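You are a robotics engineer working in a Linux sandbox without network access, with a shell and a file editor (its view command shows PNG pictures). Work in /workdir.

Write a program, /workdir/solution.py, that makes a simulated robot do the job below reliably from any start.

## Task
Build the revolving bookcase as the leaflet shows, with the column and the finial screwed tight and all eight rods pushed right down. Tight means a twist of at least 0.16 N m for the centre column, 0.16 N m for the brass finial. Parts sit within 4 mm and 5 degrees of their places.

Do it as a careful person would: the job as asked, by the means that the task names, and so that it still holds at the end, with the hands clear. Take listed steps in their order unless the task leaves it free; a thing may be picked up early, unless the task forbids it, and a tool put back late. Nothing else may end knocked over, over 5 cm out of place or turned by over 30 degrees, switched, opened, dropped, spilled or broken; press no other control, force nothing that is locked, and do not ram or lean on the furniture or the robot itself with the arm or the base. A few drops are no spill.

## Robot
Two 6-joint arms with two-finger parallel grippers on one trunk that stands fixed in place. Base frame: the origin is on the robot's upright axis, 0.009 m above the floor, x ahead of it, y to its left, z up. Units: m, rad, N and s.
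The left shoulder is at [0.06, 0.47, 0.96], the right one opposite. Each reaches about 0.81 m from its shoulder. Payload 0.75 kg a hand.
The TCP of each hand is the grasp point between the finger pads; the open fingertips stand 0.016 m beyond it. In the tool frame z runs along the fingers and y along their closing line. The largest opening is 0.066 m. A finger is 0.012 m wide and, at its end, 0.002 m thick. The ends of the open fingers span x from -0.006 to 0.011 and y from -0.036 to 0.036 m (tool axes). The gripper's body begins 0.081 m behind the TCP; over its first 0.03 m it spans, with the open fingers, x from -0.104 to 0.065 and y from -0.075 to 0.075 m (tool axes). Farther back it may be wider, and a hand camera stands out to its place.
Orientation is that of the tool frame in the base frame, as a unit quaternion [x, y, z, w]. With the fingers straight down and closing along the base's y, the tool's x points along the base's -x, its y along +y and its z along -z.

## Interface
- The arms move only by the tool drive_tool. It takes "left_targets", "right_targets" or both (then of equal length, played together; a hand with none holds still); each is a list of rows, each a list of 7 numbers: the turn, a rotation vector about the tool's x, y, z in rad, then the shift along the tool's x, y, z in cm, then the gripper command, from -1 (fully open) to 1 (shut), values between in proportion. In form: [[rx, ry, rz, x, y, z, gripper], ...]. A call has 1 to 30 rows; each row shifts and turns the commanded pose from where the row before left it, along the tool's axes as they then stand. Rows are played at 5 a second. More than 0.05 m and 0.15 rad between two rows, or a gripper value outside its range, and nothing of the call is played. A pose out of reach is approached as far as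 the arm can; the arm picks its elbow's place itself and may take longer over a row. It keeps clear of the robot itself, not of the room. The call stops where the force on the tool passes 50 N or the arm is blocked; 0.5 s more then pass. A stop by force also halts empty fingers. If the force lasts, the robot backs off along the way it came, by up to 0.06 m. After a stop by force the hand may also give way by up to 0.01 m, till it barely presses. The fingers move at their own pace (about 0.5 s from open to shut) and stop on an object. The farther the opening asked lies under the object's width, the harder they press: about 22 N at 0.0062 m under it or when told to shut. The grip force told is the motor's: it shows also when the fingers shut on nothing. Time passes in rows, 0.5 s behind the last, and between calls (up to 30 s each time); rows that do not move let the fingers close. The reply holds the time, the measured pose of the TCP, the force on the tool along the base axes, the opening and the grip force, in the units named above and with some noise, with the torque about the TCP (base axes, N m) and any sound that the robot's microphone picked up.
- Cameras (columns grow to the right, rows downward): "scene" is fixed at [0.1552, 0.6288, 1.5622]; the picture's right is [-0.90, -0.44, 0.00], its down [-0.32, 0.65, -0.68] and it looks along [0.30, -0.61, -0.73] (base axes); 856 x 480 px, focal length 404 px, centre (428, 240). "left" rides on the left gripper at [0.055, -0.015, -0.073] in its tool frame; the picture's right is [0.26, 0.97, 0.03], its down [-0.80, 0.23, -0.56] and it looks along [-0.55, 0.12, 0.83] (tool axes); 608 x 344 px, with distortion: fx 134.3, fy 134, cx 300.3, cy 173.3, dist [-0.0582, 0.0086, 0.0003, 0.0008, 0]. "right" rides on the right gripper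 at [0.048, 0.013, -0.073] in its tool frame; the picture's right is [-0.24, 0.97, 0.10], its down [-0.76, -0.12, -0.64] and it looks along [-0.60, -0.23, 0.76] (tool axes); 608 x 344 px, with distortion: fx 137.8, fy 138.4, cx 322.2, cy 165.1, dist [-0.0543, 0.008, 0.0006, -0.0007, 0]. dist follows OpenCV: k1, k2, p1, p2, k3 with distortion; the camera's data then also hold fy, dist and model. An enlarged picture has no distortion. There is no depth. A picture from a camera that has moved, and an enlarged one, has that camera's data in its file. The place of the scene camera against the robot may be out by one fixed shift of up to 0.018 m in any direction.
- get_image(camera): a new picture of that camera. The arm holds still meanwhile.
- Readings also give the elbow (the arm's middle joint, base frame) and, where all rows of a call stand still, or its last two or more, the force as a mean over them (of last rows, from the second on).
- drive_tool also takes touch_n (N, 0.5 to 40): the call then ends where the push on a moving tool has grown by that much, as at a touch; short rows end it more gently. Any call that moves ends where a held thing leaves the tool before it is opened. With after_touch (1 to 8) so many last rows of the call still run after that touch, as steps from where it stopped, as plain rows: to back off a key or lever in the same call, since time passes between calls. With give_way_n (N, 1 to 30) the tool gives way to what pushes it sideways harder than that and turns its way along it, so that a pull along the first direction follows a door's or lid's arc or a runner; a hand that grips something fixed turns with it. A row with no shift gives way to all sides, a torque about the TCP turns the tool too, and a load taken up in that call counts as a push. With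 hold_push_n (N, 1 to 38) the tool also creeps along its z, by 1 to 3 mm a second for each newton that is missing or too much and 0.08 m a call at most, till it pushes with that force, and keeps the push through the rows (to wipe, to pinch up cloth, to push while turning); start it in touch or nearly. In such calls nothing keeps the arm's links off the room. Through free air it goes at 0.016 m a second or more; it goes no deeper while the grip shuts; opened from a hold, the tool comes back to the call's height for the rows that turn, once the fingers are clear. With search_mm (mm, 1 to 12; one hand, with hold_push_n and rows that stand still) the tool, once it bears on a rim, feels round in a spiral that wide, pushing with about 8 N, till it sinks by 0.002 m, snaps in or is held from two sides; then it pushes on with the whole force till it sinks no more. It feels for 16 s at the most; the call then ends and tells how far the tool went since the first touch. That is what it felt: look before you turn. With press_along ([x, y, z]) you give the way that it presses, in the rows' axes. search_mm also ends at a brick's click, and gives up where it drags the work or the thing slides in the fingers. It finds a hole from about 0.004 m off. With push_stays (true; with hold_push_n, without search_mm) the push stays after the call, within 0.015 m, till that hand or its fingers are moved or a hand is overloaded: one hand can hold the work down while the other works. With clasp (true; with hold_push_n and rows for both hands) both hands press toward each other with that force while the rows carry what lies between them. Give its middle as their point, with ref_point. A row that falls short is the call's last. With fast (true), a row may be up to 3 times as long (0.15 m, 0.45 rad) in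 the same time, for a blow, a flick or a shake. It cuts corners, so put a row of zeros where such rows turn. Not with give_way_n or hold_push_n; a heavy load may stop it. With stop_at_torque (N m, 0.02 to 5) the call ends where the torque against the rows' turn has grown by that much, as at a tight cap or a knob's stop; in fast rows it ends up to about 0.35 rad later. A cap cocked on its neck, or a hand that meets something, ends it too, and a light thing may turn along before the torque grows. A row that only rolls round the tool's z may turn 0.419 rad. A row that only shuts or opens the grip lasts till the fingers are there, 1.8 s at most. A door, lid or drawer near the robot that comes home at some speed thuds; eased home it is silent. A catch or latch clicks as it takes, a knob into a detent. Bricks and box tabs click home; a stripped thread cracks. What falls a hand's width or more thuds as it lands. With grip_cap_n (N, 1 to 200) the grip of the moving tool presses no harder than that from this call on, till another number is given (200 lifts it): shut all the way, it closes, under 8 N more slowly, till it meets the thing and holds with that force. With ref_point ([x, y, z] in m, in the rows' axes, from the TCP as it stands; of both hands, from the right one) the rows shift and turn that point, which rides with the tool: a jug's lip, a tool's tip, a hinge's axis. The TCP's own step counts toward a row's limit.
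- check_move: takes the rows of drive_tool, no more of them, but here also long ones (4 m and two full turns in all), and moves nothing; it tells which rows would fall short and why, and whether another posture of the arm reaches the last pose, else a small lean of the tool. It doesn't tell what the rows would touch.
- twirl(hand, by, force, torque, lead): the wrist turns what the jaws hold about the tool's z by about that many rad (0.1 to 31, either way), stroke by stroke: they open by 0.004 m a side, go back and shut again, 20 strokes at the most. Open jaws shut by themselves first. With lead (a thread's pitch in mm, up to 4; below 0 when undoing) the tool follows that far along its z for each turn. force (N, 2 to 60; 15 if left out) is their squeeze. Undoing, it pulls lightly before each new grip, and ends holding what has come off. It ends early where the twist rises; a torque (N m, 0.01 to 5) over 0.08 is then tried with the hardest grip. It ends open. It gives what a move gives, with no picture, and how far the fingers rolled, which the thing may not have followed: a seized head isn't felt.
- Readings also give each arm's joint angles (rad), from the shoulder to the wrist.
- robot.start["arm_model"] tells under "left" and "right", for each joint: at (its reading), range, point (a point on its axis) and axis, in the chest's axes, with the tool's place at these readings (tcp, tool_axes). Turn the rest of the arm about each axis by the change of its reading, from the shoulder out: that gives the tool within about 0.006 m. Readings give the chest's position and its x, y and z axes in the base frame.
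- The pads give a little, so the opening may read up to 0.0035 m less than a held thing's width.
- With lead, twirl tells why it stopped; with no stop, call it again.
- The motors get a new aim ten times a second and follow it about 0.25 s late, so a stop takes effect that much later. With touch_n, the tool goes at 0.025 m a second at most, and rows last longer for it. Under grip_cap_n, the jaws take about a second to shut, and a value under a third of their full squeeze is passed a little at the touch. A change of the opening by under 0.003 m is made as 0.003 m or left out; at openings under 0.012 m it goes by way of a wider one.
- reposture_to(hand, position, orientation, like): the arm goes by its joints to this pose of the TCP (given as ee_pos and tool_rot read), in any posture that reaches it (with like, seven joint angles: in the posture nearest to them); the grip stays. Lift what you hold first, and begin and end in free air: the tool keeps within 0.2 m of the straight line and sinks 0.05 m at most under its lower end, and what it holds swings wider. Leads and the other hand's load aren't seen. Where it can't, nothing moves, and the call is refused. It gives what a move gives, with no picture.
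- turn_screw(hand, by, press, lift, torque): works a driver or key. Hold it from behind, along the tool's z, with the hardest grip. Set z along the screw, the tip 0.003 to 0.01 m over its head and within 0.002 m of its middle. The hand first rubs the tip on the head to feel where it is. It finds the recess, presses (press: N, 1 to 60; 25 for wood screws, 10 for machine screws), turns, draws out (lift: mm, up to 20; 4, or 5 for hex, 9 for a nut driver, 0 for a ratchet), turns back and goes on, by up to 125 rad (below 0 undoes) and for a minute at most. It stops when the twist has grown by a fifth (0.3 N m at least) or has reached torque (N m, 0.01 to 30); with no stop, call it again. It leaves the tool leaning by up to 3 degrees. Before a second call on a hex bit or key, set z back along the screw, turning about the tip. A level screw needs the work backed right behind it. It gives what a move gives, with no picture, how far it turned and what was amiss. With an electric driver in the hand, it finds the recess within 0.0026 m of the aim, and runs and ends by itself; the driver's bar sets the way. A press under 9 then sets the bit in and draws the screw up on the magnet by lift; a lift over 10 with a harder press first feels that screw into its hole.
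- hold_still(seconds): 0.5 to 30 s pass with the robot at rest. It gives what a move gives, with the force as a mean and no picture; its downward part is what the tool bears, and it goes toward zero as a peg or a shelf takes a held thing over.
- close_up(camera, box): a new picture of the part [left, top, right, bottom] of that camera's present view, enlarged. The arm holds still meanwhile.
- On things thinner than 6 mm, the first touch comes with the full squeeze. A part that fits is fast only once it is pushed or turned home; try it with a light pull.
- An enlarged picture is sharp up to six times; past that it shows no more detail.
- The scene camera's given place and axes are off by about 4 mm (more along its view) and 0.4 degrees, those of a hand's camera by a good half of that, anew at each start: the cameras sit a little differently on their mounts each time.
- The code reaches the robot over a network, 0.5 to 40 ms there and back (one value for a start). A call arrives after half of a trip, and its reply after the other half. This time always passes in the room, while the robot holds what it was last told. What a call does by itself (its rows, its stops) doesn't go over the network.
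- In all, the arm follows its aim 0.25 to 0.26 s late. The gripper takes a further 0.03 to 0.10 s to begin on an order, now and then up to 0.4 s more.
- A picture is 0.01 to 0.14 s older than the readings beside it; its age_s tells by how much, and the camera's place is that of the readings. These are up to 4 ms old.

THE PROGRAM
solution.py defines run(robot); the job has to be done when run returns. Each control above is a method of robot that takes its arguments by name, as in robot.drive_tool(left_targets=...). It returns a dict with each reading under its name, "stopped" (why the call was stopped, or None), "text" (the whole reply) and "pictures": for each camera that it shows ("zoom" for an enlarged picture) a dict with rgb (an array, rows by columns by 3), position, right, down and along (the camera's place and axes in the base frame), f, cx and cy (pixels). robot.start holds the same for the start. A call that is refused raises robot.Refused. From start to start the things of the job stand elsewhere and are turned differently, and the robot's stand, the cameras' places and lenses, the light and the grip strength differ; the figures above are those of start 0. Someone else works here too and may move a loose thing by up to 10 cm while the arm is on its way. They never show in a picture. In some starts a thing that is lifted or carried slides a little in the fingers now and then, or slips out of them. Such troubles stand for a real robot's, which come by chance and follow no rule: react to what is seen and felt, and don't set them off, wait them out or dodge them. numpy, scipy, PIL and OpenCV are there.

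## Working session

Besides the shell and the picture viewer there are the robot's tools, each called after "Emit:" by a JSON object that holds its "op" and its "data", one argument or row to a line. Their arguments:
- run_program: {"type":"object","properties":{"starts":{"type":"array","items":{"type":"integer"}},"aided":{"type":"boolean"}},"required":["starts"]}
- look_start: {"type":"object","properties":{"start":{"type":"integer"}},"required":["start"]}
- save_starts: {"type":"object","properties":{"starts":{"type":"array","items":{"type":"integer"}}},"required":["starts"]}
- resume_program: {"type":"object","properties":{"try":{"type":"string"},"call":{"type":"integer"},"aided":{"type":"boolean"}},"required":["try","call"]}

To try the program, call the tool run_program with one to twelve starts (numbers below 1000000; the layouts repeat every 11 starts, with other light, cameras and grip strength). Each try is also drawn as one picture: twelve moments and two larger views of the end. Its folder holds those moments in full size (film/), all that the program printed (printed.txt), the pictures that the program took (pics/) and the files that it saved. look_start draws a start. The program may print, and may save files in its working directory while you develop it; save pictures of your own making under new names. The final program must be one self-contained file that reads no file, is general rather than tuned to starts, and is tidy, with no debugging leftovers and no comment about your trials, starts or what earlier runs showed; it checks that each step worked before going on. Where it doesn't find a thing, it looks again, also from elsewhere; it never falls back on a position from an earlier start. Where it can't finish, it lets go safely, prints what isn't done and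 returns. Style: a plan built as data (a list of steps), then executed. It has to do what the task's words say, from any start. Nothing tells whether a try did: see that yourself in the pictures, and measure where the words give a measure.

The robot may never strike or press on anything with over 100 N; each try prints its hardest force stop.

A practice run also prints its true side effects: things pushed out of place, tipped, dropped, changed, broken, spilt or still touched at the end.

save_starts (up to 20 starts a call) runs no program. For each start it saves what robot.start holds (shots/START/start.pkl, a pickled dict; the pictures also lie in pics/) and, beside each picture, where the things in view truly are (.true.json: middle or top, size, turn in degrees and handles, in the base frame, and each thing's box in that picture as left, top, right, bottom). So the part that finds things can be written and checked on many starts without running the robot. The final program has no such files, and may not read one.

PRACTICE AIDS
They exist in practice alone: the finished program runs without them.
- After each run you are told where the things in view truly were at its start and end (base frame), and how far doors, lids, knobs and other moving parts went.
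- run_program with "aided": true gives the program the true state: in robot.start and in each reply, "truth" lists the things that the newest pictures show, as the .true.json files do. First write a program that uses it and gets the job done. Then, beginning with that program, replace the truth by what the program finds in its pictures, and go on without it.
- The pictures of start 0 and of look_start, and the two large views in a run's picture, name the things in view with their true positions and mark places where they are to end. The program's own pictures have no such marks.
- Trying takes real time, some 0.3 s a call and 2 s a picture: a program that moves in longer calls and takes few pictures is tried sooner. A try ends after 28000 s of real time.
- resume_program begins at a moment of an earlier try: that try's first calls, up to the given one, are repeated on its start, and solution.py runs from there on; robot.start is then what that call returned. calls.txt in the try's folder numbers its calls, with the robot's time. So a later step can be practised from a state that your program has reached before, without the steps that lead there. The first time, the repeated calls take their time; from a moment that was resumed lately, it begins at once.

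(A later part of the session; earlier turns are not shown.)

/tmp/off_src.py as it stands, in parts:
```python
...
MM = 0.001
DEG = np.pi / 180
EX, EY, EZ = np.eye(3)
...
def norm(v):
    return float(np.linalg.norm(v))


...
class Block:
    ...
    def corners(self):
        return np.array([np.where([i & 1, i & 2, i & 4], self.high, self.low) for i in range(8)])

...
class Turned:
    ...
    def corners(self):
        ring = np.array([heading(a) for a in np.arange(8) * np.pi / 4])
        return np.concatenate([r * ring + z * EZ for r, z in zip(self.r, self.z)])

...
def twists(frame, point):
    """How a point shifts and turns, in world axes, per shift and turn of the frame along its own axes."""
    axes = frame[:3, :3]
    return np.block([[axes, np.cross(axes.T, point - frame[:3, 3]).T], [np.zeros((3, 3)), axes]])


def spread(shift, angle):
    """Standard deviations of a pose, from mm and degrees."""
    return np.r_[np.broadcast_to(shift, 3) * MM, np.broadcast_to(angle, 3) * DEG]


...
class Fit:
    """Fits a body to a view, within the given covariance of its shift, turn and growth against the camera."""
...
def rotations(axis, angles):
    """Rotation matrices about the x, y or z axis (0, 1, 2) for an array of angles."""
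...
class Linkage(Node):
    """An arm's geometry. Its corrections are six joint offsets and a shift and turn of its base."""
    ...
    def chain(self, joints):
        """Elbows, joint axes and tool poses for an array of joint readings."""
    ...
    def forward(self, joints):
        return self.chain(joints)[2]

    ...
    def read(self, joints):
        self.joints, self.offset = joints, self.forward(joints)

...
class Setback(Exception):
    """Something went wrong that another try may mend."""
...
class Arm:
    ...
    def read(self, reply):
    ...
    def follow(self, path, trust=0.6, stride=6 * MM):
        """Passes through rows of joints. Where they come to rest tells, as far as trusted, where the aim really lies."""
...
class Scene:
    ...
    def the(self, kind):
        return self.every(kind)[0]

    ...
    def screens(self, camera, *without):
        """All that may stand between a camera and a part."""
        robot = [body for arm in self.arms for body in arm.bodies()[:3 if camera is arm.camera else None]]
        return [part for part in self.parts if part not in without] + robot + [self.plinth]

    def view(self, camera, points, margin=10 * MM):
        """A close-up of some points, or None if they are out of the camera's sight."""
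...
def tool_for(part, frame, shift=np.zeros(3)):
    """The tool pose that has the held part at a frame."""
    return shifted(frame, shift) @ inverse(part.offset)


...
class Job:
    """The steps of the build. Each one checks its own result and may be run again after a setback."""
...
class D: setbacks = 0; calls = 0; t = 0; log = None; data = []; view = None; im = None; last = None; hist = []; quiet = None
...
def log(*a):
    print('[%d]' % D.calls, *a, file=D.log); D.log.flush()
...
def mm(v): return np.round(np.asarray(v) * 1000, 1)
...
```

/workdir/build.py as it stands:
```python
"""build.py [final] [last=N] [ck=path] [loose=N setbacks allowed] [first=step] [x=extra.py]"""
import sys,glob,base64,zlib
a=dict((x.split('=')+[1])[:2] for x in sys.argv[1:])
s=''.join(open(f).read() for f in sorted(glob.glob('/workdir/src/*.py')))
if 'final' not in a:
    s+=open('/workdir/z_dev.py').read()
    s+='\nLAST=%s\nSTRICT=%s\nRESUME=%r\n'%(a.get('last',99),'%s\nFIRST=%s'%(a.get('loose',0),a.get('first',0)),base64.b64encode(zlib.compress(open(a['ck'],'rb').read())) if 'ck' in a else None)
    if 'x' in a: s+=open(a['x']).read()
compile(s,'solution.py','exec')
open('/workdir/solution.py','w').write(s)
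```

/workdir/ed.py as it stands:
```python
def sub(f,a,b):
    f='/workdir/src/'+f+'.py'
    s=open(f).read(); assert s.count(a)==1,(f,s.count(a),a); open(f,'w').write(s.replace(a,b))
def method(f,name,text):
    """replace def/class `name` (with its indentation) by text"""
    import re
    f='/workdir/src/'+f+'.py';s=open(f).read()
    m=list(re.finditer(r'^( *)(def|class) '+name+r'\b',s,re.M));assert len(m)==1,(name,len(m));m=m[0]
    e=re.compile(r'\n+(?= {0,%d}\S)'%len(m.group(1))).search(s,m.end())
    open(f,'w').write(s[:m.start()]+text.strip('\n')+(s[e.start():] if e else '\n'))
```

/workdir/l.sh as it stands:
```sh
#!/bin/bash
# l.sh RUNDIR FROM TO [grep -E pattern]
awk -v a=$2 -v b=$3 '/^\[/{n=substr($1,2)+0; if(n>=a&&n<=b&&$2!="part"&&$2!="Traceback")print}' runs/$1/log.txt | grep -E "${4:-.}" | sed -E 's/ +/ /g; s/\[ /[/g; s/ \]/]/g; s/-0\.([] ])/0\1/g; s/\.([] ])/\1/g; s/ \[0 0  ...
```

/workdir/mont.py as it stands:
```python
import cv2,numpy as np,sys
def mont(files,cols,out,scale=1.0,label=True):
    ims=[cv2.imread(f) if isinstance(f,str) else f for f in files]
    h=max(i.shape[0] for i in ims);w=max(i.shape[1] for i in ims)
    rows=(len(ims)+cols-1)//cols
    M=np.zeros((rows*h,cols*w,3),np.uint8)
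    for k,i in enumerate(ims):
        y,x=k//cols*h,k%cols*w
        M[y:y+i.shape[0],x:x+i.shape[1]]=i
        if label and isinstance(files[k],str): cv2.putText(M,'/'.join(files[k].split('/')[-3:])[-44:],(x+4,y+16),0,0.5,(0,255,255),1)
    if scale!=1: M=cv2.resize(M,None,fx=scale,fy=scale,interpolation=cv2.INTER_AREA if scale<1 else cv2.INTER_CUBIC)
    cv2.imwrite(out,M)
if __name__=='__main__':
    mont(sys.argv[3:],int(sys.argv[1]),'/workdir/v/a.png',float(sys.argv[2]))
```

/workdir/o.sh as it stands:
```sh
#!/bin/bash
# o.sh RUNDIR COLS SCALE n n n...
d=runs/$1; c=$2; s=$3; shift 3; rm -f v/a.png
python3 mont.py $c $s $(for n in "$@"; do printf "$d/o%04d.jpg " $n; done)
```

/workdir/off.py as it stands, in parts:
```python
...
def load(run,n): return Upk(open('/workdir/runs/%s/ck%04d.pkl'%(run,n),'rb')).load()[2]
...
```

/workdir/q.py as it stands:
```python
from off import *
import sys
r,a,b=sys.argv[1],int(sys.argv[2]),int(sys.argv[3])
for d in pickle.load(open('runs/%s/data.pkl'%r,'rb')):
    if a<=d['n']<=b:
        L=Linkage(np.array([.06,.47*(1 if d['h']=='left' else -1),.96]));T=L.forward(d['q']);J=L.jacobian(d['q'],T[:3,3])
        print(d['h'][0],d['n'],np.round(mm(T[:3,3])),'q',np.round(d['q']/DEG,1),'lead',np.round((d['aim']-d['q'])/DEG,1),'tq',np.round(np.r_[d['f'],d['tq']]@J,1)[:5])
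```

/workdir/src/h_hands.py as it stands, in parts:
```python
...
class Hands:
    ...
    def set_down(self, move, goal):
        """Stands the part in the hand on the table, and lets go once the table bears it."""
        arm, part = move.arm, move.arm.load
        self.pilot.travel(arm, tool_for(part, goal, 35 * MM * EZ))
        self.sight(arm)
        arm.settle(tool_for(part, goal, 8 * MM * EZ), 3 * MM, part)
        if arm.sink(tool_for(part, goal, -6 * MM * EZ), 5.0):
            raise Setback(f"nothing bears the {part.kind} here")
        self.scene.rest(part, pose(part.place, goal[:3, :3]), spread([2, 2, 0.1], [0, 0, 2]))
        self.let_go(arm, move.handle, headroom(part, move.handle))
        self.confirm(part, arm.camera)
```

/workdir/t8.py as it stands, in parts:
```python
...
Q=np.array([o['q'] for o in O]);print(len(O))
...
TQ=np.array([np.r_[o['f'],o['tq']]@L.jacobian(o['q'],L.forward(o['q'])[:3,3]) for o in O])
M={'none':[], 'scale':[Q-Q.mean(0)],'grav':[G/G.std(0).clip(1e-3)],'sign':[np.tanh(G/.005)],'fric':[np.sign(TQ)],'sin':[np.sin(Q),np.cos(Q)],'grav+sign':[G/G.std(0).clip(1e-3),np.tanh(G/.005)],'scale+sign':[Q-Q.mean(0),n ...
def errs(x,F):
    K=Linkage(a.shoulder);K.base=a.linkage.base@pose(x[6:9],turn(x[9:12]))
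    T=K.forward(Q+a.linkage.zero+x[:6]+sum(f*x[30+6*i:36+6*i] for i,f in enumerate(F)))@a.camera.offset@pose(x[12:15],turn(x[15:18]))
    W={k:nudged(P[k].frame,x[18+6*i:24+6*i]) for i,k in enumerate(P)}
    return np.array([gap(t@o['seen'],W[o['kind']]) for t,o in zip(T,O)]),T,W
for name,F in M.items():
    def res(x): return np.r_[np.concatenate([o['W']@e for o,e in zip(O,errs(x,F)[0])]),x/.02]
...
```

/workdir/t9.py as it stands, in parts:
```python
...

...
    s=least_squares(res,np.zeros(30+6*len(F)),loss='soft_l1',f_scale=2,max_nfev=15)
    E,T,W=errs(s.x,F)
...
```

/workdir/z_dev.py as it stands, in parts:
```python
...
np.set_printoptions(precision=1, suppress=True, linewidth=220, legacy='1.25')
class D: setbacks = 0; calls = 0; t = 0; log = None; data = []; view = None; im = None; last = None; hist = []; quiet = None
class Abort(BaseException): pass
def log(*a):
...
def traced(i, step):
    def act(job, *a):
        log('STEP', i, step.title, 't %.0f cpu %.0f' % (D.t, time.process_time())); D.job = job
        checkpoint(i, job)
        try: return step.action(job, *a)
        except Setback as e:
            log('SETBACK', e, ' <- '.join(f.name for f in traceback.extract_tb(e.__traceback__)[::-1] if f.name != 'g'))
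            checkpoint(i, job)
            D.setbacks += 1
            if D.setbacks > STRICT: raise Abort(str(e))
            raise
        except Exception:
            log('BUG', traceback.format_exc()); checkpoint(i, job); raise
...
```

```bash
cd /workdir && python3 - <<'E'
s=open('t8.py').read()
s=s[:s.index("for name,F in M.items()")]+'''
for name,F in [('none',[])]:
    def res(x): return np.r_[np.concatenate([o['W']@e*(o['q'][2]>38*DEG) for o,e in zip(O,errs(x,F)[0])]),x/.02]
    s=least_squares(res,np.zeros(30+6*len(F)),loss='soft_l1',f_scale=2,max_nfev=15)
    E,T,W=errs(s.x,F)
    for i in np.argsort(Q[:,2])[:34]:
        o,t,e=O[i],T[i],E[i];R=rotations(2,o['q'][0]);A=o['W'][:,:3]
        d=np.linalg.lstsq(A,o['W']@e,rcond=None)[0];los=W[o['kind']][:3,3]-t[:3,3]
        print(o['kind'],np.round(o['q']/DEG),'chi %.0f > %.0f'%(norm(o['W']@e),norm(o['W']@e-A@d)),'rtz',mm(d@R),'los',np.round(los@R,2),np.round(TQ[i,1:3],1))
'''
open('t9.py','w').write(s)
E
timeout 500 python3 t9.py | sed -E 's/ +/ /g'
```

```text
51
shelf [-39. 47. 26. -36. 106. -88.] chi 25 > 1 rtz [ 5.1 4.6 -1.3] los [-0.15 0.1 -0.37] [0.4 0.9]
shelf [ -53. 50. 29. 29. 107. -115.] chi 27 > 3 rtz [ 3.5 5.9 -1. ] los [-0.19 0.04 -0.29] [0.5 1.1]
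rack [-45. 51. 30. 52. 85. 84.] chi 17 > 1 rtz [ 2.9 7.3 -1.3] los [ 0.06 0. -0.37] [0.2 0.7]
rack [-22. 45. 32. -30. 105. 9.] chi 14 > 2 rtz [ 4. 1.6 -0.4] los [ 0.14 -0.05 -0.34] [0.6 1.2]
shelf [-22. 45. 32. -30. 105. 9.] chi 18 > 1 rtz [ 4.1 2.6 -0.3] los [-0.11 -0.07 -0.34] [0.6 1.2]
shelf [-65. 54. 32. 41. 103. 7.] chi 6 > 1 rtz [1.1 0.2 2.1] los [-0.13 0.09 -0.27] [0.5 1.1]
rack [-65. 54. 32. 41. 103. 7.] chi 7 > 0 rtz [1.6 0.4 1.5] los [ 0.03 0.27 -0.27] [0.5 1.1]
shelf [-38. 38. 33. 8. 109. 74.] chi 13 > 0 rtz [1.9 3. 0.2] los [-0.08 -0.08 -0.39] [0.5 1. ]
rack [-59. 57. 33. 8. 82. -78.] chi 5 > 0 rtz [ 1.3 -0.1 1.1] los [-0.04 0.31 -0.19] [0.8 1.5]
shelf [-47. 42. 34. -10. 107. -11.] chi 10 > 1 rtz [ 2.1 1.4 -0.1] los [-0.08 0.08 -0.35] [0.9 1.4]
rack [-63. 57. 34. 23. 109. 52.] chi 4 > 0 rtz [0.7 1. 0.6] los [ 0.05 0.24 -0.24] [-0.5 -0.3]
shelf [-63. 57. 34. 23. 109. 52.] chi 7 > 1 rtz [ 1.2 1.1 -0.7] los [-0.12 0.08 -0.24] [-0.5 -0.3]
rack [ -43. 39. 34. 8. 73. -103.] chi 7 > 0 rtz [1.6 1.9 1. ] los [ 0. 0.14 -0.39] [0.9 1.5]
shelf [-42. 37. 35. 11. 98. -71.] chi 10 > 1 rtz [ 1.3 2.2 -0.7] los [-0.13 0.03 -0.37] [0.8 1.5]
rack [-65. 61. 36. 30. 87. 67.] chi 3 > 0 rtz [ 0.3 -0.6 1.6] los [-0.01 0.24 -0.19] [0.6 1.3]
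shelf [-41. 36. 36. -1. 99. 46.] chi 3 > 1 rtz [0.5 0.9 0.8] los [-0.08 -0.03 -0.38] [ 0.3 -0.6]
shelf [-61. 46. 38. 1. 96. -1.] chi 3 > 2 rtz [ 0.5 0.3 -0.5] los [-0.13 0.14 -0.28] [-0. 0.3]
shelf [-69. 57. 41. 13. 97. -75.] chi 3 > 1 rtz [ 0.9 0.2 -0.3] los [-0.19 0.2 -0.15] [0.6 1.4]
shelf [-25. 40. 42. -17. 104. 65.] chi 3 > 1 rtz [-0. 0.6 0.9] los [-0.1 -0.12 -0.32] [0.1 0.5]
shelf [-67. 47. 42. 49. 106. -31.] chi 1 > 0 rtz [-0. 0.7 -0.9] los [-0.13 0.12 -0.28] [-0.4 -0.3]
shelf [-52. 52. 43. -10. 106. 49.] chi 4 > 2 rtz [ 0.6 -0.1 -0.3] los [-0.09 0.07 -0.22] [0.6 1.4]
rack [-35. 45. 44. -1. 96. -38.] chi 3 > 1 rtz [ 0.2 0.9 -0.7] los [ 0.12 0.07 -0.27] [0.7 1.4]
shelf [-35. 45. 44. -1. 96. -38.] chi 4 > 1 rtz [ 0.4 0.8 -0.6] los [-0.11 0. -0.27] [0.7 1.4]
rack [-65. 51. 44. 36. 77. -96.] chi 1 > 0 rtz [ 0.1 -1. 1. ] los [-0.07 0.3 -0.2 ] [0.5 1.3]
rack [-61. 42. 48. 49. 80. 106.] chi 0 > 0 rtz [-0. -0. 0.5] los [-0.01 0.17 -0.35] [0.2 1. ]
shelf [ -25. 49. 49. -52. 97. -113.] chi 1 > 1 rtz [ 0. -0.1 0. ] los [-0.19 0.02 -0.27] [0.1 0.9]
rack [-55. 39. 49. 45. 100. -6.] chi 1 > 0 rtz [ 0.3 1.7 -2.3] los [ 0.12 0.17 -0.33] [0.1 1. ]
shelf [-51. 37. 50. -9. 84. -56.] chi 1 > 1 rtz [ 0. 0. -0.3] los [-0.13 0.13 -0.31] [-0.4 -1.5]
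shelf [-62. 42. 53. 32. 84. 37.] chi 2 > 1 rtz [-0.3 -0.3 0.6] los [-0.12 0.05 -0.27] [ 0.1 -1. ]
shelf [ -37. 38. 57. -37. 85. -129.] chi 2 > 1 rtz [ 0.1 -0.1 -0.4] los [-0.18 0.07 -0.29] [0.2 1.1]
shelf [-61. 23. 66. 15. 84. -28.] chi 2 > 1 rtz [ 0. -0.4 0.2] los [-0.07 0.13 -0.33] [-0.1 -1.4]
shelf [-51. 17. 68. -3. 96. -85.] chi 2 > 1 rtz [ 0.3 -0.2 0.1] los [-0.06 0.12 -0.38] [0.3 0.9]
shelf [-27. 19. 69. -37. 104. -77.] chi 1 > 0 rtz [-0.2 -0.1 0.4] los [-0.04 0.02 -0.42] [ 0.2 -0.9]
rack [-19. 22. 73. -28. 65. -95.] chi 3 > 0 rtz [-0.7 -1.5 0.3] los [ 0.08 -0.05 -0.36] [-0. -1.2]
```

```bash
cd /workdir && python3 - <<'E'
import pickle,numpy as np
for o in pickle.load(open('runs/035_start214/cal.pkl','rb')):
    if o['q'][2]<.55: print(o['i'],np.round(np.degrees(o['q'])))
E
cat > solution.py <<'E'
def run(robot):
    print(robot.start['text'])
    for k in range(2):
        r=robot.get_image(camera='left');p=r['pictures']['left']
        print(p['position'],p.get('age_s'),str(r.get('truth'))[:500])
        print(robot.hold_still(seconds=3)['text'][:420])
E
```

```text
134 [-45.  51.  30.  52.  85.  84.]
140 [-39.  47.  26. -36. 106. -88.]
234 [ -53.   50.   29.   29.  107. -115.]
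```

Emit:
{"op": "resume_program", "data": {
  "try": "035_start214",
  "call": 140,
  "aided": true
}}

```text
start 214: the program ran to its end; ended at 260 s after 4 calls; force stops 0; side effects: none; picture: runs/036_start214/film.png
truly, at the start (base frame, m): bookcase foot middle [0.541, -0.154, 0.789], turned -99.0 degrees; bearing ring middle [0.383, -0.139, 0.751], turned -19.0 degrees; grooved shelf middle [0.367, 0.204, 0.766], turned -79.0 degrees; partition middle [0.597, 0.195, 0.83], turned -109.0 degrees; partition middle [0.641, 0.18, 0.83], turned -109.0 degrees; partition middle [0.553, 0.068, 0.83], turned -109.0 degrees; partition middle [0.597, 0.053, 0.83], turned -109.0 degrees; top board middle [0.391, -0.406, 0.76], turned -84.0 degrees; gallery rod middle [0.558, -0.291, 0.843], turned -96.0 degrees; gallery rod middle [0.602, -0.296, 0.843], turned -96.0 degrees; gallery rod middle [0.556, -0.338, 0.843], turned -96.0 degrees; gallery rod middle [0.597, -0.345, 0.843], turned -96.0 degrees; gallery rod middle [0.551, -0.389, 0.843], turned -96.0 degrees; gallery rod middle [0.592, -0.392, 0.843], turned -96.0 degrees; gallery rod middle [0.546, -0.434, 0.843], turned -96.0 degrees; gallery rod middle [0.588, -0.438, 0.843], turned -96.0 degrees
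truly, at the end (base frame, m): bookcase foot middle [0.541, -0.154, 0.789], turned -99.0 degrees; bearing ring middle [0.383, -0.139, 0.751], turned -19.0 degrees; grooved shelf middle [0.367, 0.204, 0.766], turned -79.0 degrees; partition middle [0.597, 0.195, 0.83], turned -109.0 degrees; partition middle [0.641, 0.18, 0.83], turned -109.0 degrees; partition middle [0.553, 0.068, 0.83], turned -109.0 degrees; partition middle [0.597, 0.053, 0.83], turned -109.0 degrees; top board middle [0.391, -0.406, 0.76], turned -84.0 degrees; gallery rod middle [0.558, -0.291, 0.843], turned -96.0 degrees; gallery rod middle [0.602, -0.296, 0.843], turned -96.0 degrees; gallery rod middle [0.556, -0.338, 0.843], turned -96.0 degrees; gallery rod middle [0.597, -0.345, 0.843], turned -96.0 degrees; gallery rod middle [0.551, -0.389, 0.843], turned -96.0 degrees; gallery rod middle [0.592, -0.392, 0.843], turned -96.0 degrees; gallery rod middle [0.546, -0.434, 0.843], turned -96.0 degrees; gallery rod middle [0.588, -0.438, 0.843], turned -96.0 degrees
7, 0.0, 0.461, 0.632, 1.85, 1.538]
left_elbow: [0.2622, 0.305, 1.1189]
right_ee_pos: [0.029, -0.2234, 1.0142]
right_tool_rot: [0.783, -0.619, 0.036, -0.043]
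right_ft_force: [-0.2, 3.3, 1.9]
right_mean force: [-0.32, 2.91, 1.29]
right_wrist_torque: [-0.04, -0.05, 0.02]
right_gripper_width: 0.0661
right_grasp_force: 0.0
right_joint angles: [1.785, -0.353, 0.0, 2.089, -0.115, 1.408, 0.002]
right_elbow: [0.0699, -0.5161, 1.2617]
left joints allow a turn about the tool's z of: [4.538, -1.396]
chest position: [-0.0002, -0.0003, 0.96]
chest axes: [[1.0, 0.0, 0.0], [0.0, 1.0, 0.0], [0.0, 0.0, 1.0]]
[0.4077 0.0351 1.1277] 0.123 [{'name': 'bookcase foot', 'centre': [0.541, -0.154, 0.789], 'size': [0.154, 0.154, 0.086], 'yaw': -99.0, 'tilt': 0, 'foot_top_z': [0.746, 0.832]}, {'name': 'bearing ring', 'centre': [0.383, -0.139, 0.751], 'size': [0.041, 0.041, 0.009], 'yaw': -19.0, 'tilt': 0, 'foot_top_z': [0.746, 0.756]}, {'name': 'grooved shelf', 'centre': [0.367, 0.204, 0.766], 'size': [0.212, 0.212, 0.039], 'yaw': -79.0, 'tilt': 0, 'foot_top_z': [0.746, 0.785]}, {'name': 'partition', 'centre': [0.597, 0.195, 0.83], 'size'
time: 256.5
left_ee_pos: [0.4065, 0.0411, 1.0393]
left_tool_rot: [-0.315, 0.901, -0.135, -0.266]
left_ft_force: [-4.6, 3.5, -2.5]
left_mean force: [-5.07, 4.17, -1.97]
left_wrist_torque: [-0.07, -0.05, 0.05]
left_gripper_width: 0.0661
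left_grasp_force: 0.0
left_joint angles: [0.684, 0.827, 0.0, 0.461, 0.632, 1.85, 1.538]
left_elbow: [0.2622, 0.305, 1.1189]
right_ee_pos: [0.029, -0.2234, 1.0142]
right_tool_rot: [0.783
[0.4077 0.0351 1.1277] 0.116 [{'name': 'bookcase foot', 'centre': [0.541, -0.154, 0.789], 'size': [0.154, 0.154, 0.086], 'yaw': -99.0, 'tilt': 0, 'foot_top_z': [0.746, 0.832]}, {'name': 'bearing ring', 'centre': [0.383, -0.139, 0.751], 'size': [0.041, 0.041, 0.009], 'yaw': -19.0, 'tilt': 0, 'foot_top_z': [0.746, 0.756]}, {'name': 'grooved shelf', 'centre': [0.367, 0.204, 0.766], 'size': [0.212, 0.212, 0.039], 'yaw': -79.0, 'tilt': 0, 'foot_top_z': [0.746, 0.785]}, {'name': 'partition', 'centre': [0.597, 0.195, 0.83], 'size'
time: 260.0
left_ee_pos: [0.4065, 0.0411, 1.0393]
left_tool_rot: [-0.315, 0.901, -0.135, -0.266]
left_ft_force: [-5.1, 3.9, -1.9]
left_mean force: [-4.89, 4.1, -2.07]
left_wrist_torque: [-0.07, -0.02, 0.0]
left_gripper_width: 0.0661
left_grasp_force: 0.1
left_joint angles: [0.684, 0.827, 0.0, 0.459, 0.632, 1.85, 1.538]
left_elbow: [0.2622, 0.305, 1.1189]
right_ee_pos: [0.029, -0.2234, 1.0142]
right_tool_rot: [0.783,
```

```bash
cd /workdir && head -c 700 runs/036_start214/printed.txt; grep -n "chest position" runs/036_start214/printed.txt; python3 - <<'E'
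from off import *
L=Linkage(np.array([.06,.47,.96]));q=np.array([-.684,.827,.460,-.632,1.85,-1.538]);e,_,T=L.chain(q);print(mm(e),mm(T[:3,3]))
for o in pickle.load(open('runs/035_start214/cal.pkl','rb')):
    if o['i']==140: print(np.round(o['q']*1000),mm(L.forward(o['q'])[:3,3]))
E
python3 q.py 035_start214 138 142; sed -n '138,143p' runs/035_start214/calls.txt; ls runs/036_start214/pics
```

```text
time: 252.9
left_ee_pos: [0.4065, 0.0411, 1.0393]
left_tool_rot: [-0.315, 0.901, -0.135, -0.266]
left_ft_force: [-5.4, 3.1, -2.7]
left_mean force: [-5.1, 3.74, -1.89]
left_wrist_torque: [-0.08, -0.07, 0.02]
left_gripper_width: 0.0661
left_grasp_force: 0.2
left_joint angles: [0.684, 0.827, 0.0, 0.461, 0.632, 1.85, 1.538]
left_elbow: [0.2622, 0.305, 1.1189]
right_ee_pos: [0.029, -0.2234, 1.0142]
right_tool_rot: [0.783, -0.619, 0.036, -0.043]
right_ft_force: [-0.2, 3.3, 1.9]
right_mean force: [-0.32, 2.91, 1.29]
right_wrist_torque: [-0.04, -0.05, 0.02]
right_gripper_width: 0.0661
right_grasp_force: 0.0
right_joint angles: [1.785, -0.353, 0.0, 2.089, -0.115, 1.408, 0.002]
right_elbow: [0.0699, -21:chest position: [-0.0002, -0.0003, 0.96]
[ 262.4  305.  1119.3] [ 406.5   41.1 1039.1]
[ -684.   825.   462.  -631.  1849. -1536.] [ 406.6   41.1 1039.3]
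l 138 [ 412.  154. 1035.] q [-24.6  21.4  76.5 -44.8  87.4 -56.5] lead [-0.   1.3 -1.  -0.   0.9 -0.5] tq [-0.7  0.2  1.   0.2  0.6]
l 140 [ 406.   41. 1039.] q [-39.2  47.1  26.9 -36.1 105.7 -88. ] lead [ 0.2  0.5  0.7 -0.5  0.2  0.1] tq [-0.6  0.4  0.9  0.   1.1]
l 142 [455. 264. 833.] q [-28.3  32.5  87.5   1.7  67.5 -55. ] lead [ 0.1 -1.4  0.7  0.8 -0.7 -0.3] tq [-0.1  0.1 -1.1 -0.1 -0.8]
138 249.9 s drive_tool
139 249.9 s close_up
140 252.9 s drive_tool
141 252.9 s close_up
142 258.3 s drive_tool
143 258.4 s close_up
171_left.json
171_left.png
173_left.json
173_left.png
```

```bash
cd /workdir && ls runs/035_start214/ck*; cat > xc2.py <<'E'

def extra(job):
    scene, arm = job.scene, job.scene.arms[0]
    for a in scene.arms: a.read(D.robot.start); a.aim = a.joints
    p = scene.the('shelf')
    def meas():
        v = scene.view(arm.camera, p.corners(), .03)
        root = np.zeros((7, 7)); root[:6, :6] = twists(arm.camera.frame, p.place) * spread(4, .1)
        f = Fit(v, p, scene.screens(arm.camera, p), root @ root.T + 1e-9 * np.eye(7))
        print(np.round(arm.joints / DEG), mm(arm.tool.place), round(f.support, 2), mm(f.found.place - p.place), D.last and (D.last.get('chest position'), D.last['left_joint angles'][2]))
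    meas()
    D.robot.hold_still(seconds=3); meas()
    for k, d in [(2, 3), (2, 3), (2, 4), (2, 5), (2, -15), (0, -12), (0, -12), (0, 24), (4, -25), (4, 25), (1, -10), (1, -10)]:
        arm.follow([arm.joints + np.eye(6)[k] * d * DEG]); meas()
E
python3 build.py ck=$(ls runs/035_start214/ck* | tail -1) last=3 x=xc2.py
```

```text
runs/035_start214/ck0000.pkl
runs/035_start214/ck0018.pkl
runs/035_start214/ck0092.pkl
runs/035_start214/ck0282.pkl
```

Emit:
{"op": "resume_program", "data": {
  "try": "035_start214",
  "call": 140
}}

```text
start 214: the program ran to its end; ended at 306 s after 28 calls; force stops 0; side effects: none; picture: runs/037_start214/film.png
truly, at the start (base frame, m): bookcase foot middle [0.541, -0.154, 0.789], turned -99.0 degrees; bearing ring middle [0.383, -0.139, 0.751], turned -19.0 degrees; grooved shelf middle [0.367, 0.204, 0.766], turned -79.0 degrees; partition middle [0.597, 0.195, 0.83], turned -109.0 degrees; partition middle [0.641, 0.18, 0.83], turned -109.0 degrees; partition middle [0.553, 0.068, 0.83], turned -109.0 degrees; partition middle [0.597, 0.053, 0.83], turned -109.0 degrees; top board middle [0.391, -0.406, 0.76], turned -84.0 degrees; gallery rod middle [0.558, -0.291, 0.843], turned -96.0 degrees; gallery rod middle [0.602, -0.296, 0.843], turned -96.0 degrees; gallery rod middle [0.556, -0.338, 0.843], turned -96.0 degrees; gallery rod middle [0.597, -0.345, 0.843], turned -96.0 degrees; gallery rod middle [0.551, -0.389, 0.843], turned -96.0 degrees; gallery rod middle [0.592, -0.392, 0.843], turned -96.0 degrees; gallery rod middle [0.546, -0.434, 0.843], turned -96.0 degrees; gallery rod middle [0.588, -0.438, 0.843], turned -96.0 degrees
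truly, at the end (base frame, m): bookcase foot middle [0.541, -0.154, 0.789], turned -99.0 degrees; bearing ring middle [0.383, -0.139, 0.751], turned -19.0 degrees; grooved shelf middle [0.367, 0.204, 0.766], turned -79.0 degrees; partition middle [0.597, 0.195, 0.83], turned -109.0 degrees; partition middle [0.641, 0.18, 0.83], turned -109.0 degrees; partition middle [0.553, 0.068, 0.83], turned -109.0 degrees; partition middle [0.597, 0.053, 0.83], turned -109.0 degrees; top board middle [0.391, -0.406, 0.76], turned -84.0 degrees; gallery rod middle [0.558, -0.291, 0.843], turned -96.0 degrees; gallery rod middle [0.602, -0.296, 0.843], turned -96.0 degrees; gallery rod middle [0.556, -0.338, 0.843], turned -96.0 degrees; gallery rod middle [0.597, -0.345, 0.843], turned -96.0 degrees; gallery rod middle [0.551, -0.389, 0.843], turned -96.0 degrees; gallery rod middle [0.592, -0.392, 0.843], turned -96.0 degrees; gallery rod middle [0.546, -0.434, 0.843], turned -96.0 degrees; gallery rod middle [0.588, -0.438, 0.843], turned -96.0 degrees
The bookcase is built.
[-39.  47.  26. -36. 106. -88.] [ 408.5   46.4 1030.6] 0.82 [ 6.3  0.  -1.6] None
[-39.  47.  26. -36. 106. -88.] [ 408.5   46.4 1030.6] 0.83 [ 6.3 -0.  -1.5] None
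[-39.  47.  29. -36. 106. -88.] [ 404.2   49.5 1017. ] 0.87 [ 4.8 -0.3 -1.3] ([-0.0002, -0.0003, 0.96], 0.0)
[-39.  48.  33. -36. 106. -88.] [398.7  52.9 999.3] 0.94 [ 2.6 -0.8 -1.1] ([-0.0002, -0.0003, 0.96], 0.0)
[-39.  48.  36. -36. 106. -88.] [391.6  57.9 982.9] 0.92 [ 1.  -1.1 -0.6] ([-0.0002, -0.0003, 0.96], 0.0)
[-40.  48.  41. -36. 107. -88.] [381.9  64.9 964. ] 0.91 [-1.1 -0.6 -0.8] ([-0.0002, -0.0003, 0.96], 0.0)
[-39.  48.  25. -36. 107. -89.] [ 406.3   45.9 1033. ] 0.83 [ 6.4 -0.3 -1.4] ([-0.0002, -0.0003, 0.96], 0.0)
[-51.  48.  25. -36. 107. -89.] [ 312.5  -15.1 1035.2] 0.98 [ 6.6 -0.2 -2.1] ([-0.0002, -0.0003, 0.96], 0.0)
[-63.  48.  26. -36. 107. -88.] [ 207.6  -55.  1031.3] 0.96 [ 3.8 -0.6 -2. ] ([-0.0002, -0.0003, 0.96], 0.0)
[-39.  48.  25. -36. 107. -88.] [ 406.3   47.4 1031.3] 0.83 [ 6.8  0.1 -1.5] ([-0.0002, -0.0003, 0.96], 0.0)
[-39.  48.  27. -36.  82. -88.] [ 468.3  -11.5 1032.3] 1.0 [ 6.6 -0.2 -1. ] ([-0.0002, -0.0003, 0.96], 0.0)
[-39.  48.  28. -36. 106. -87.] [ 407.4   48.1 1014.6] 0.91 [ 5.2 -0.3 -1. ] ([-0.0002, -0.0003, 0.96], 0.0)
[-39.  40.  27. -36. 107. -87.] [ 396.2   58.5 1095.2] 0.88 [ 4.6 -0.8 -0.6] ([-0.0002, -0.0003, 0.96], 0.0)
[-39.  30.  27. -36. 107. -87.] [ 375.    78.5 1177.5] 0.97 [ 3.1 -1.6  0.1] ([-0.0002, -0.0003, 0.96], 0.0)
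```

```bash
cd /workdir && cat runs/037_start214/printed.txt
```

```text
The bookcase is built.
[-39.  47.  26. -36. 106. -88.] [ 408.5   46.4 1030.6] 0.82 [ 6.3  0.  -1.6] None
[-39.  47.  26. -36. 106. -88.] [ 408.5   46.4 1030.6] 0.83 [ 6.3 -0.  -1.5] None
[-39.  47.  29. -36. 106. -88.] [ 404.2   49.5 1017. ] 0.87 [ 4.8 -0.3 -1.3] ([-0.0002, -0.0003, 0.96], 0.0)
[-39.  48.  33. -36. 106. -88.] [398.7  52.9 999.3] 0.94 [ 2.6 -0.8 -1.1] ([-0.0002, -0.0003, 0.96], 0.0)
[-39.  48.  36. -36. 106. -88.] [391.6  57.9 982.9] 0.92 [ 1.  -1.1 -0.6] ([-0.0002, -0.0003, 0.96], 0.0)
[-40.  48.  41. -36. 107. -88.] [381.9  64.9 964. ] 0.91 [-1.1 -0.6 -0.8] ([-0.0002, -0.0003, 0.96], 0.0)
[-39.  48.  25. -36. 107. -89.] [ 406.3   45.9 1033. ] 0.83 [ 6.4 -0.3 -1.4] ([-0.0002, -0.0003, 0.96], 0.0)
[-51.  48.  25. -36. 107. -89.] [ 312.5  -15.1 1035.2] 0.98 [ 6.6 -0.2 -2.1] ([-0.0002, -0.0003, 0.96], 0.0)
[-63.  48.  26. -36. 107. -88.] [ 207.6  -55.  1031.3] 0.96 [ 3.8 -0.6 -2. ] ([-0.0002, -0.0003, 0.96], 0.0)
[-39.  48.  25. -36. 107. -88.] [ 406.3   47.4 1031.3] 0.83 [ 6.8  0.1 -1.5] ([-0.0002, -0.0003, 0.96], 0.0)
[-39.  48.  27. -36.  82. -88.] [ 468.3  -11.5 1032.3] 1.0 [ 6.6 -0.2 -1. ] ([-0.0002, -0.0003, 0.96], 0.0)
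[-39.  48.  28. -36. 106. -87.] [ 407.4   48.1 1014.6] 0.91 [ 5.2 -0.3 -1. ] ([-0.0002, -0.0003, 0.96], 0.0)
[-39.  40.  27. -36. 107. -87.] [ 396.2   58.5 1095.2] 0.88 [ 4.6 -0.8 -0.6] ([-0.0002, -0.0003, 0.96], 0.0)
[-39.  30.  27. -36. 107. -87.] [ 375.    78.5 1177.5] 0.97 [ 3.1 -1.6  0.1] ([-0.0002, -0.0003, 0.96], 0.0)
```

```bash
cd /workdir && cat > t7.py <<'E'
import re,glob,numpy as np
for d in sorted(glob.glob('runs/033_start*')):
    t=open(d+'/log.txt').read();out=[]
    for h,q,k,r,dx in re.findall(r'travel (\w+) [^\n]* q \[([^\]]*)\][^\n]*\n[^\n]*obs \1 (\w+) ([\d.]+) [^\[]*\[([^\]]*)\]',t):
        q=np.array(q.split(),float);dx=np.array(dx.split(),float)
        if q[2]<37 and float(r)>.55: out.append('%s%s(%d,%d,%d):%.0f,%.0f'%(h[0],k[:3],*q[:3],*dx[:2]))
    print(d[-3:],*out[:9])
E
python3 t7.py
```

```text
198
199
200 rtop(66,29,33):0,0
201
202 lpar(-4,53,30):0,0 lpar(-9,54,29):1,1
203 lpar(-23,51,33):5,1 lpar(-16,55,31):5,1
204 lrod(-84,62,34):68,-21
205 lshe(-46,46,35):0,0 rtop(65,28,30):-0,-0 rtop(67,26,34):-0,0 rtop(66,28,29):0,0
206 lshe(-71,47,35):-0,-0
207 lpar(-27,52,31):-0,-0
208 lcol(-64,64,36):-1,-7
214 lpar(-23,52,31):4,-2 lpar(-28,57,24):10,4 lpar(-13,58,29):1,1 lpar(-22,59,36):-5,1 lpar(-23,60,29):0,-0 rtop(69,28,32):0,-0
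```

```bash
cd /workdir && ./l.sh 033_start208 126 178 | cut -c1-150
```

```text
[138] trim 14 off [.8 -3 8.2]
[139] jaws left 26.6 moved [.6 -1.1 .5] F [.9 -2.2 -.1]
[140] glide left [345.5 -10.6 814.8] miss [-.6 2 -2.4] [.5 .3 .1] F [1.4 -2.4 -2.7] w 26.6 
[141] obs left column .94 (.94 n95 s3.4) [-.7 -.8 .6] [-.1 1.1 .1]
[142] obs scene column .88 (.88 n82 s4.4) [-.8 2.6 -.2] [-.6 -.1 -.3]
[144] travel left [496.2 454.3 850.5] miss [1.2 6.9 5.2] q [17 57 68 -52 110 136] cpu .0
[145] obs left column .90 (.90 n100 s.7) [0 .1 0] [.1 -.1 -.1]
[146] obs scene column .97 (.53 n192 s2.6) (.97 n185 s3.2) [2.1 3.1 4.6] [-.1 -1 -.4]
[147] glide left [495.3 451.5 818.6] miss [5.2 3.8 8.6] [.7 -1.3 -.1] F [-3.4 -1.2 .7] w 26.6 
[148] glide left [495.3 451.5 818.6] miss [4.4 1.3 6.8] [.4 -1.2 .2] F [.5 .1 -3.3] w 26.6 
[149] glide left [495.3 451.5 818.6] miss [1.8 .9 4.3] [.2 -.5 -.1] F [3.5 .9 -3.4] w 26.6 
[154] sink True {} miss [-3.9 .5 -.4] push -2 [-1, 0, 0, 1, 6] F [-1 .6 6.8]
[154] SETBACK nothing bears the column here set_down <- make_room <- act
[156] glide left [498.2 451.3 820.3] miss [0 -.6 .3] [-.1 -.2 .2] F [4 1.2 -3.9] w 26.6 
[156] STEP 3 make room t 268 cpu 27
[157] travel left [495.3 451.5 844.3] miss [-.4 0 1.6] q [17 57 69 -50 108 135] cpu .0
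[158] obs left column .91 (.59 n95 s1.7) (.91 n93 s2.2) [-1.2 .5 -3.9] [2.7 .1 .1]
[159] obs scene column .89 (.89 n186 s4.7) [1.5 1 3.1] [.3 -.5 -.2]
[160] glide left [496.6 455.1 820.4] miss [-1.3 -.4 -4.4] [-.1 .4 .1] F [-3.7 -1.4 .5] w 26.6 
[167] sink False {} miss [-2.2 1.4 -1] push -1 [-1, -1, -1, -1, 3, 4, 6] F [-1.9 -.1 7.1]
[169] jaws left 52.6 moved [0 -.8 -.7] F [-.3 -.1 .1]
[170] glide left [498.4 453.5 922.1] miss [.8 .4 1.6] [.1 -.2 .1] F [3.7 1 -1.8] w 52.6 
[171] obs left column .25 (.25 n111 s1.0) (.30 n102 s1.7)
[172] obs scene column .94 (.94 n185 s1.9) [-.6 -1.9 -.2]
[172] take finial [303 -150.7 731] left 2.77 dir [13 -48 -87] [-1.5 5.4 18.7]
[175] travel left [301.6 -145.3 799.7] miss [-6.7 -5.2 15.7] q [-69 58 54 2 39 6] cpu .0
[176] obs left finial .95 (.95 n169 s3.3) [-.5 -.3 -.1] [0 0 .1]
[177] glide left [301.1 -145.5 784.5] miss [-.4 -2.9 6.7] [-.6 -.2 .3] F [2.3 -6 -1.9] w 52.6 
[178] glide left [301.1 -145.5 784.5] miss [-1.7 -.9 .8] [-.2 -.1 0] F [.3 -2 -2] w 52.6 
```

```bash
cd /workdir && python3 - <<'E'
from ed import *
sub('h_hands','tool_for(part, goal, -6 * MM * EZ), 5.0)','tool_for(part, goal, -10 * MM * EZ), 5.0)')
E
for s in 199 200 201 202 203 204 205 206 214; do echo == $s; ./l.sh 033_start$s 1200 9999 'SETB|DROP' | head -2 | cut -c1-110; done
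```

```text
== 199
[1907] DROP rod [389.9 -138.1 1029.5]
[1909] SETBACK test drop _f <- travel <- bring <- thread_rod <- insert_rod <- act
== 200
[1603] DROP rod [489.1 -308.4 1012.2]
[1605] SETBACK test drop _f <- travel <- bring <- thread_rod <- insert_rod <- act
== 201
[1376] SETBACK stopped in row 9 (right hand): the held thing left the tool; the commanded pose is now the meas
== 202
[1630] DROP rod [516.5 -246.3 1011]
[1632] SETBACK test drop _f <- travel <- bring <- thread_rod <- insert_rod <- act
== 203
[1678] DROP rod [308.1 -170.7 1019]
[1680] SETBACK test drop _f <- travel <- bring <- thread_rod <- insert_rod <- act
== 204
[1574] DROP rod [357.8 -78.3 1015.2]
[1576] SETBACK test drop _f <- travel <- bring <- thread_rod <- insert_rod <- act
== 205
[1679] DROP rod [507.4 -217.3 1026.5]
[1681] SETBACK test drop _f <- travel <- bring <- thread_rod <- insert_rod <- act
== 206
[1517] DROP rod [245.3 -44.1 1012.9]
[1519] SETBACK test drop _f <- travel <- bring <- thread_rod <- insert_rod <- act
== 214
[1687] DROP rod [480.9 -323.7 1019.5]
[1689] SETBACK test drop _f <- travel <- bring <- thread_rod <- insert_rod <- act
```

```bash
cd /workdir && cat > xr.py <<'E'

_stow = Job.stow
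def _st(s, *a):
    _stow(s, *a); raise Abort('stowed')
Job.stow = _st
E
python3 build.py ck=runs/033_start201/ck1376.pkl loose=8 x=xr.py; grep -n "count:" -A3 solution.py | head; sed -n '/^def run(robot):/,$p' z_dev.py | head -5
```

```text
771:        if not self.count:
772-            self.support = 0.0
773-            return
774-        edges.scan(2.5 * width)
--
2399:                if count:
2400-                    self.recover()
2401-                step.action(self, *step.arguments)
2402-                return True
def run(robot):
    global PLAN
    D.robot, D.log, first = robot, open('log.txt', 'w'), 0
    if RESUME:
        first, D.calls, job = Upk(io.BytesIO(zlib.decompress(base64.b64decode(RESUME)))).load()
```

```bash
cd /workdir && python3 - <<'E'
s=open('z_dev.py').read()
s=s.replace("""        log('STEP', i, step.title""","""        if D.resumed: D.resumed = False; raise Setback('resumed')
        log('STEP', i, step.title""").replace("quiet = None\nclass Abort","quiet = None; resumed = False\nclass Abort")
open('z_dev.py','w').write(s)
s=open('build.py').read()
s=s.replace("    if 'x' in a:","    if 'rec' in a: s+='D.resumed=True\\n'\n    if 'x' in a:").replace("[x=extra.py]","[rec: recover first] [x=extra.py]")
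open('build.py','w').write(s)
E
python3 build.py ck=runs/033_start201/ck1376.pkl loose=8 rec x=xr.py
```

```text
(no output)
```

Emit:
{"op": "resume_program", "data": {
  "try": "033_start201",
  "call": 1376
}}

```text
start 201: the program ran to its end; ended at 2274 s after 155 calls; force stops 0; side effects: none; picture: runs/038_start201/film.png
truly, at the start (base frame, m): bookcase foot middle [0.435, -0.101, 0.78], turned 0.0 degrees; bearing ring middle [0.492, 0.032, 0.743], turned -14.0 degrees; grooved shelf middle [0.357, 0.253, 0.757], turned -86.0 degrees; partition middle [0.509, 0.299, 0.819], turned -69.0 degrees; partition middle [0.551, 0.315, 0.819], turned -69.0 degrees; partition middle [0.555, 0.177, 0.819], turned -69.0 degrees; partition middle [0.597, 0.193, 0.819], turned -69.0 degrees; top board middle [0.379, -0.384, 0.751], turned -161.0 degrees; gallery rod middle [0.531, -0.262, 0.832], turned -81.0 degrees; gallery rod middle [0.574, -0.256, 0.832], turned -81.0 degrees; gallery rod middle [0.538, -0.309, 0.832], turned -81.0 degrees; gallery rod middle [0.581, -0.302, 0.832], turned -81.0 degrees; gallery rod middle [0.545, -0.355, 0.832], turned -81.0 degrees; gallery rod middle [0.588, -0.348, 0.832], turned -81.0 degrees; gallery rod middle [0.552, -0.401, 0.832], turned -81.0 degrees; gallery rod middle [0.595, -0.395, 0.832], turned -81.0 degrees
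truly, at the end (base frame, m): bookcase foot middle [0.337, 0.028, 0.78], turned -12.0 degrees; bearing ring middle [0.337, 0.028, 0.767], turned 163.0 degrees; grooved shelf middle [0.337, 0.028, 0.791], turned -21.0 degrees; partition middle [0.344, -0.019, 0.855], turned 69.0 degrees; partition middle [0.29, 0.021, 0.855], turned -21.0 degrees; partition middle [0.329, 0.076, 0.855], turned -111.0 degrees; partition middle [0.384, 0.036, 0.855], turned 159.0 degrees; top board middle [0.337, 0.029, 0.945], turned -21.0 degrees; gallery rod middle [0.285, 0.147, 0.868], turned -80.0 degrees; gallery rod middle [0.575, -0.258, 0.832], turned -81.0 degrees; gallery rod middle [0.321, 0.133, 0.868], turned -113.0 degrees; gallery rod middle [0.582, -0.304, 0.832], turned -81.0 degrees; gallery rod middle [0.442, 0.045, 0.868], turned 154.0 degrees; gallery rod middle [0.546, -0.353, 0.832], turned -58.0 degrees; gallery rod middle [0.456, 0.081, 0.868], turned 175.0 degrees; gallery rod middle [0.232, 0.011, 0.87], turned -24.0 degrees
rod 6 pushed down: resumed
rod 6 pushed down: stopped in row 8 (right hand): the held thing left the tool; the commanded pose is now the measured one
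FAILED Abort('stowed')
```

```bash
cd /workdir; ./l.sh 038_start201 0 9999 'STEP|SETB|BUG|relay|stow|take|search|gauged|sink|release|shortf|jaws' | cut -c1-160
```

```text
[1382] jaws right 22.1 moved [.5 -.9 -.2] F [2 .1 1.5]
[1394] search rod ('.98', array([563.7, -316.8, 797.8]), 140, 107, .94) ('.97', array([469.8, -432.9, 739]), 44, 88, .938)
[1394] search cpu 7
[1416] gauged rod [501.8 -461.9 .4] tilt 88.0
[1416] STEP 19 rod 6 pushed down t 2093 cpu 10
[1416] stow rod
[1416] take rod [470.1 -432.8 740.2] right 2.06 dir [0 -97 -26] [0 12.3 174.1]
[1430] jaws right 11.7 moved [1.7 2.3 0] F [2 1 11.6]
[1436] SETBACK stopped in row 8 (right hand): the held thing left the tool; the commanded pose is now the measured one send <- follow <- travel <- bring <- seat
[1440] jaws right 22.1 moved [-.1 -.5 -.1] F [-2.3 .5 -.7]
[1452] search rod ('.65', array([439.9, -411.5, 736.6]), 54, 88, .94)
[1452] search cpu 6
[1466] gauged rod [473.4 -439.7 -9.4] tilt 86.3
[1466] STEP 19 rod 6 pushed down t 2188 cpu 18
[1466] stow rod
[1466] take rod [443.5 -411.9 740] right 1.81 dir [0 -97 -26] [0 12.3 174.1]
[1483] jaws right 11.7 moved [-1 -2.2 0] F [-6.2 -.3 13]
[1511] sink True {'swinging': True} miss [.4 1.3 2.6] push 0 [0, 0, 0] F [-2.6 .6 .5]
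[1518] sink False {} miss [-1.4 -1.3 -2.8] push 0 [-2, 1, 0, 1, 0, 8, 10] F [.3 -1.7 9.7]
[1522] shortfall .8
[1522] release at [2.8 -1.5 3] tilt .3
[1526] jaws right 23.9 moved [.1 .1 .3] F [-2.2 .3 -.3]
```

```bash
cd /workdir && ./l.sh 038_start201 1417 1437 | cut -c1-150; ./l.sh 038_start201 1478 1500 | cut -c1-150; grep -n '"rod":' -A3 src/b_shapes.py; ./o.sh 038_start201 3 0.6 1424 1432 1433 1485 1486 1492
```

```text
[1417] travel right [591.6 -556.6 808.6] miss [-3.4 -2.5 1.5] q [-12 57 46 8 85 33] cpu .0
[1418] obs right rod .90 (.90 n105 s3.9) [.6 -1.9 -5.7] [.5 .5 0]
[1419] glide right [592.3 -558.8 785.8] miss [.6 .6 -.5] [-.1 .3 0] F [.8 -.1 1.3] w 23.7 
[1420] obs right rod .89 (.89 n111 s2.1) [.2 -.2 -2.6] [-.2 -.2 -.1]
[1421] glide right [592.3 -559.1 752.8] miss [-1.7 -.7 -3.4] [.2 .6 .1] F [-.3 -.1 1] w 23.7 
[1422] obs right rod .86 (.86 n115 s1.5) [.1 -.1 -.6] [-.2 -.2 0]
[1429] YIELDS [2.3 -1 17.7]
[1429] trim 7 off [1.1 .6 4.4]
[1430] jaws right 11.7 moved [1.7 2.3 0] F [2 1 11.6]
[1431] glide right [595.1 -556.5 803.3] miss [8.3 -.1 14.7] [0 -1.9 -.1] F [1.6 -.1 -2.2] w 11.7 
[1432] glide right [595.1 -556.5 803.3] miss [.5 -.4 2.9] [-.2 -.8 .3] F [1.2 -.4 -1.6] w 11.7 
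[1433] obs right rod .87 (.87 n81 s3.3) [-2.9 -3.4 .9] [-.4 .7 1.2]
[1434] obs scene rod .94 (.35 n58 s2.5) (.94 n37 s2.5) [-4.5 -1.8 14.7] [3.6 1 1.7]
[1435] obs left rod .97 (.97 n56 s1.5) [2.4 3.9 -7.9] [-1.5 -2 -1.5]
[1436] ! drive_tool {} ['heard: thud', 'stopped in row 8 (right hand): the held thing left the tool; the commanded pose is now the measured one']
[1436] SETBACK stopped in row 8 (right hand): the held thing left the tool; the commanded pose is now the measured one send <- follow <- travel <- bri
[1437] obs scene shelf .67 (.67 n532 s.4) (.67 n532 s.3) [.2 0 0]
[1437] obs shelf out of sight
[1482] YIELDS [-5.8 .4 19.4]
[1482] trim 10 off [1.4 .2 3.2]
[1483] jaws right 11.7 moved [-1 -2.2 0] F [-6.2 -.3 13]
[1484] glide right [583.9 -516.4 803.2] miss [7.9 .2 16.7] [-.3 -2.4 -.2] F [-.7 .3 -2.3] w 11.7 
[1485] glide right [583.9 -516.4 803.2] miss [2.3 -.3 5.1] [.1 -.7 .2] F [5.9 -.9 -1.6] w 11.7 
[1486] obs right rod .97 (.97 n84 s2.1) [2.2 .8 -2.7] [-.7 -.8 -.8]
[1487] obs scene rod .98 (.98 n129 s5.3) (.98 n130 s2.3) [.1 4.8 8.8] [.6 1.3 -1.3]
[1488] obs left rod .97 (.97 n69 s1.6) [-.8 -.9 1.9] [.6 .8 .5]
[1491] travel right [544.8 -362.1 973.9] miss [2.6 -2.1 3] q [-7 51 54 66 112 -115] cpu .0
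[1491] obs stand out of sight
[1492] obs scene stand .98 (.98 n51 s1.3)
[1493] obs left stand hidden (.96 n9 s.6)
[1494] obs right rod .87 (.87 n102 s1.3) [.9 -.7 .3] [0 -.2 .1]
[1495] obs scene rod .90 (.90 n45 s2.1) [.3 -1.1 -.3] [0 0 .4]
[1496] obs left rod .94 (.94 n69 s.2) [0 .1 0]
[1497] glide right [544.1 -360.6 965.7] miss [-2.8 1.7 -1.5] [0 .3 .1] F [-.6 .1 .5] w 11.7 
[1498] glide right [544.1 -360.6 965.7] miss [-2 .8 -1.7] [.2 .3 -.1] F [2.1 -.3 -.8] w 11.7 
[1499] glide right [544.1 -360.6 957.7] miss [2 0 0] [-.1 -.5 -.3] F [.7 .1 .8] w 11.7 
[1499] obs stand out of sight
[1500] obs scene stand .92 (.92 n49 s.8)
222:    "rod": [Turned((0, 0, POLISHED), (1.2, 0, POLISHED), (2.9, 4, POLISHED), (2.9, 172.5, POLISHED), (7, 172.5, POLISHED),
223-                   (7, 185, POLISHED), (0, 189, POLISHED))],
224-    "finial": [Turned((0, 0, POLISHED), (14.5, 0, POLISHED), (14.5, 12.5, POLISHED), (13.5, 12.5, POLISHED),
225-                      (6, 18, POLISHED), (8.5, 23, POLISHED), (1.6, 31.5, POLISHED), (0, 31.5, POLISHED))],[ WARN:0@0.006] global loadsave.cpp:275 findDecoder imread_('runs/038_start201/o1424.jpg'): can't open/read file: check file path/integrity
[ WARN:0@0.006] global loadsave.cpp:275 findDecoder imread_('runs/038_start201/o1432.jpg'): can't open/read file: check file path/integrity
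[ WARN:0@0.008] global loadsave.cpp:275 findDecoder imread_('runs/038_start201/o1485.jpg'): can't open/read file: check file path/integrity
Traceback (most recent call last):
  File "/workdir/mont.py", line 14, in <module>
    mont(sys.argv[3:],int(sys.argv[1]),'/workdir/v/a.png',float(sys.argv[2]))
    ~~~~^^^^^^^^^^^^^^^^^^^^^^^^^^^^^^^^^^^^^^^^^^^^^^^^^^^^^^^^^^^^^^^^^^^^^
  File "/workdir/mont.py", line 4, in mont
    h=max(i.shape[0] for i in ims);w=max(i.shape[1] for i in ims)
  File "/workdir/mont.py", line 4, in <genexpr>
    h=max(i.shape[0] for i in ims);w=max(i.shape[1] for i in ims)
          ^^^^^^^
AttributeError: 'NoneType' object has no attribute 'shape'
```

View /workdir/v/a.png

```text
The path /workdir/v/a.png does not exist. Please provide a valid path.
```

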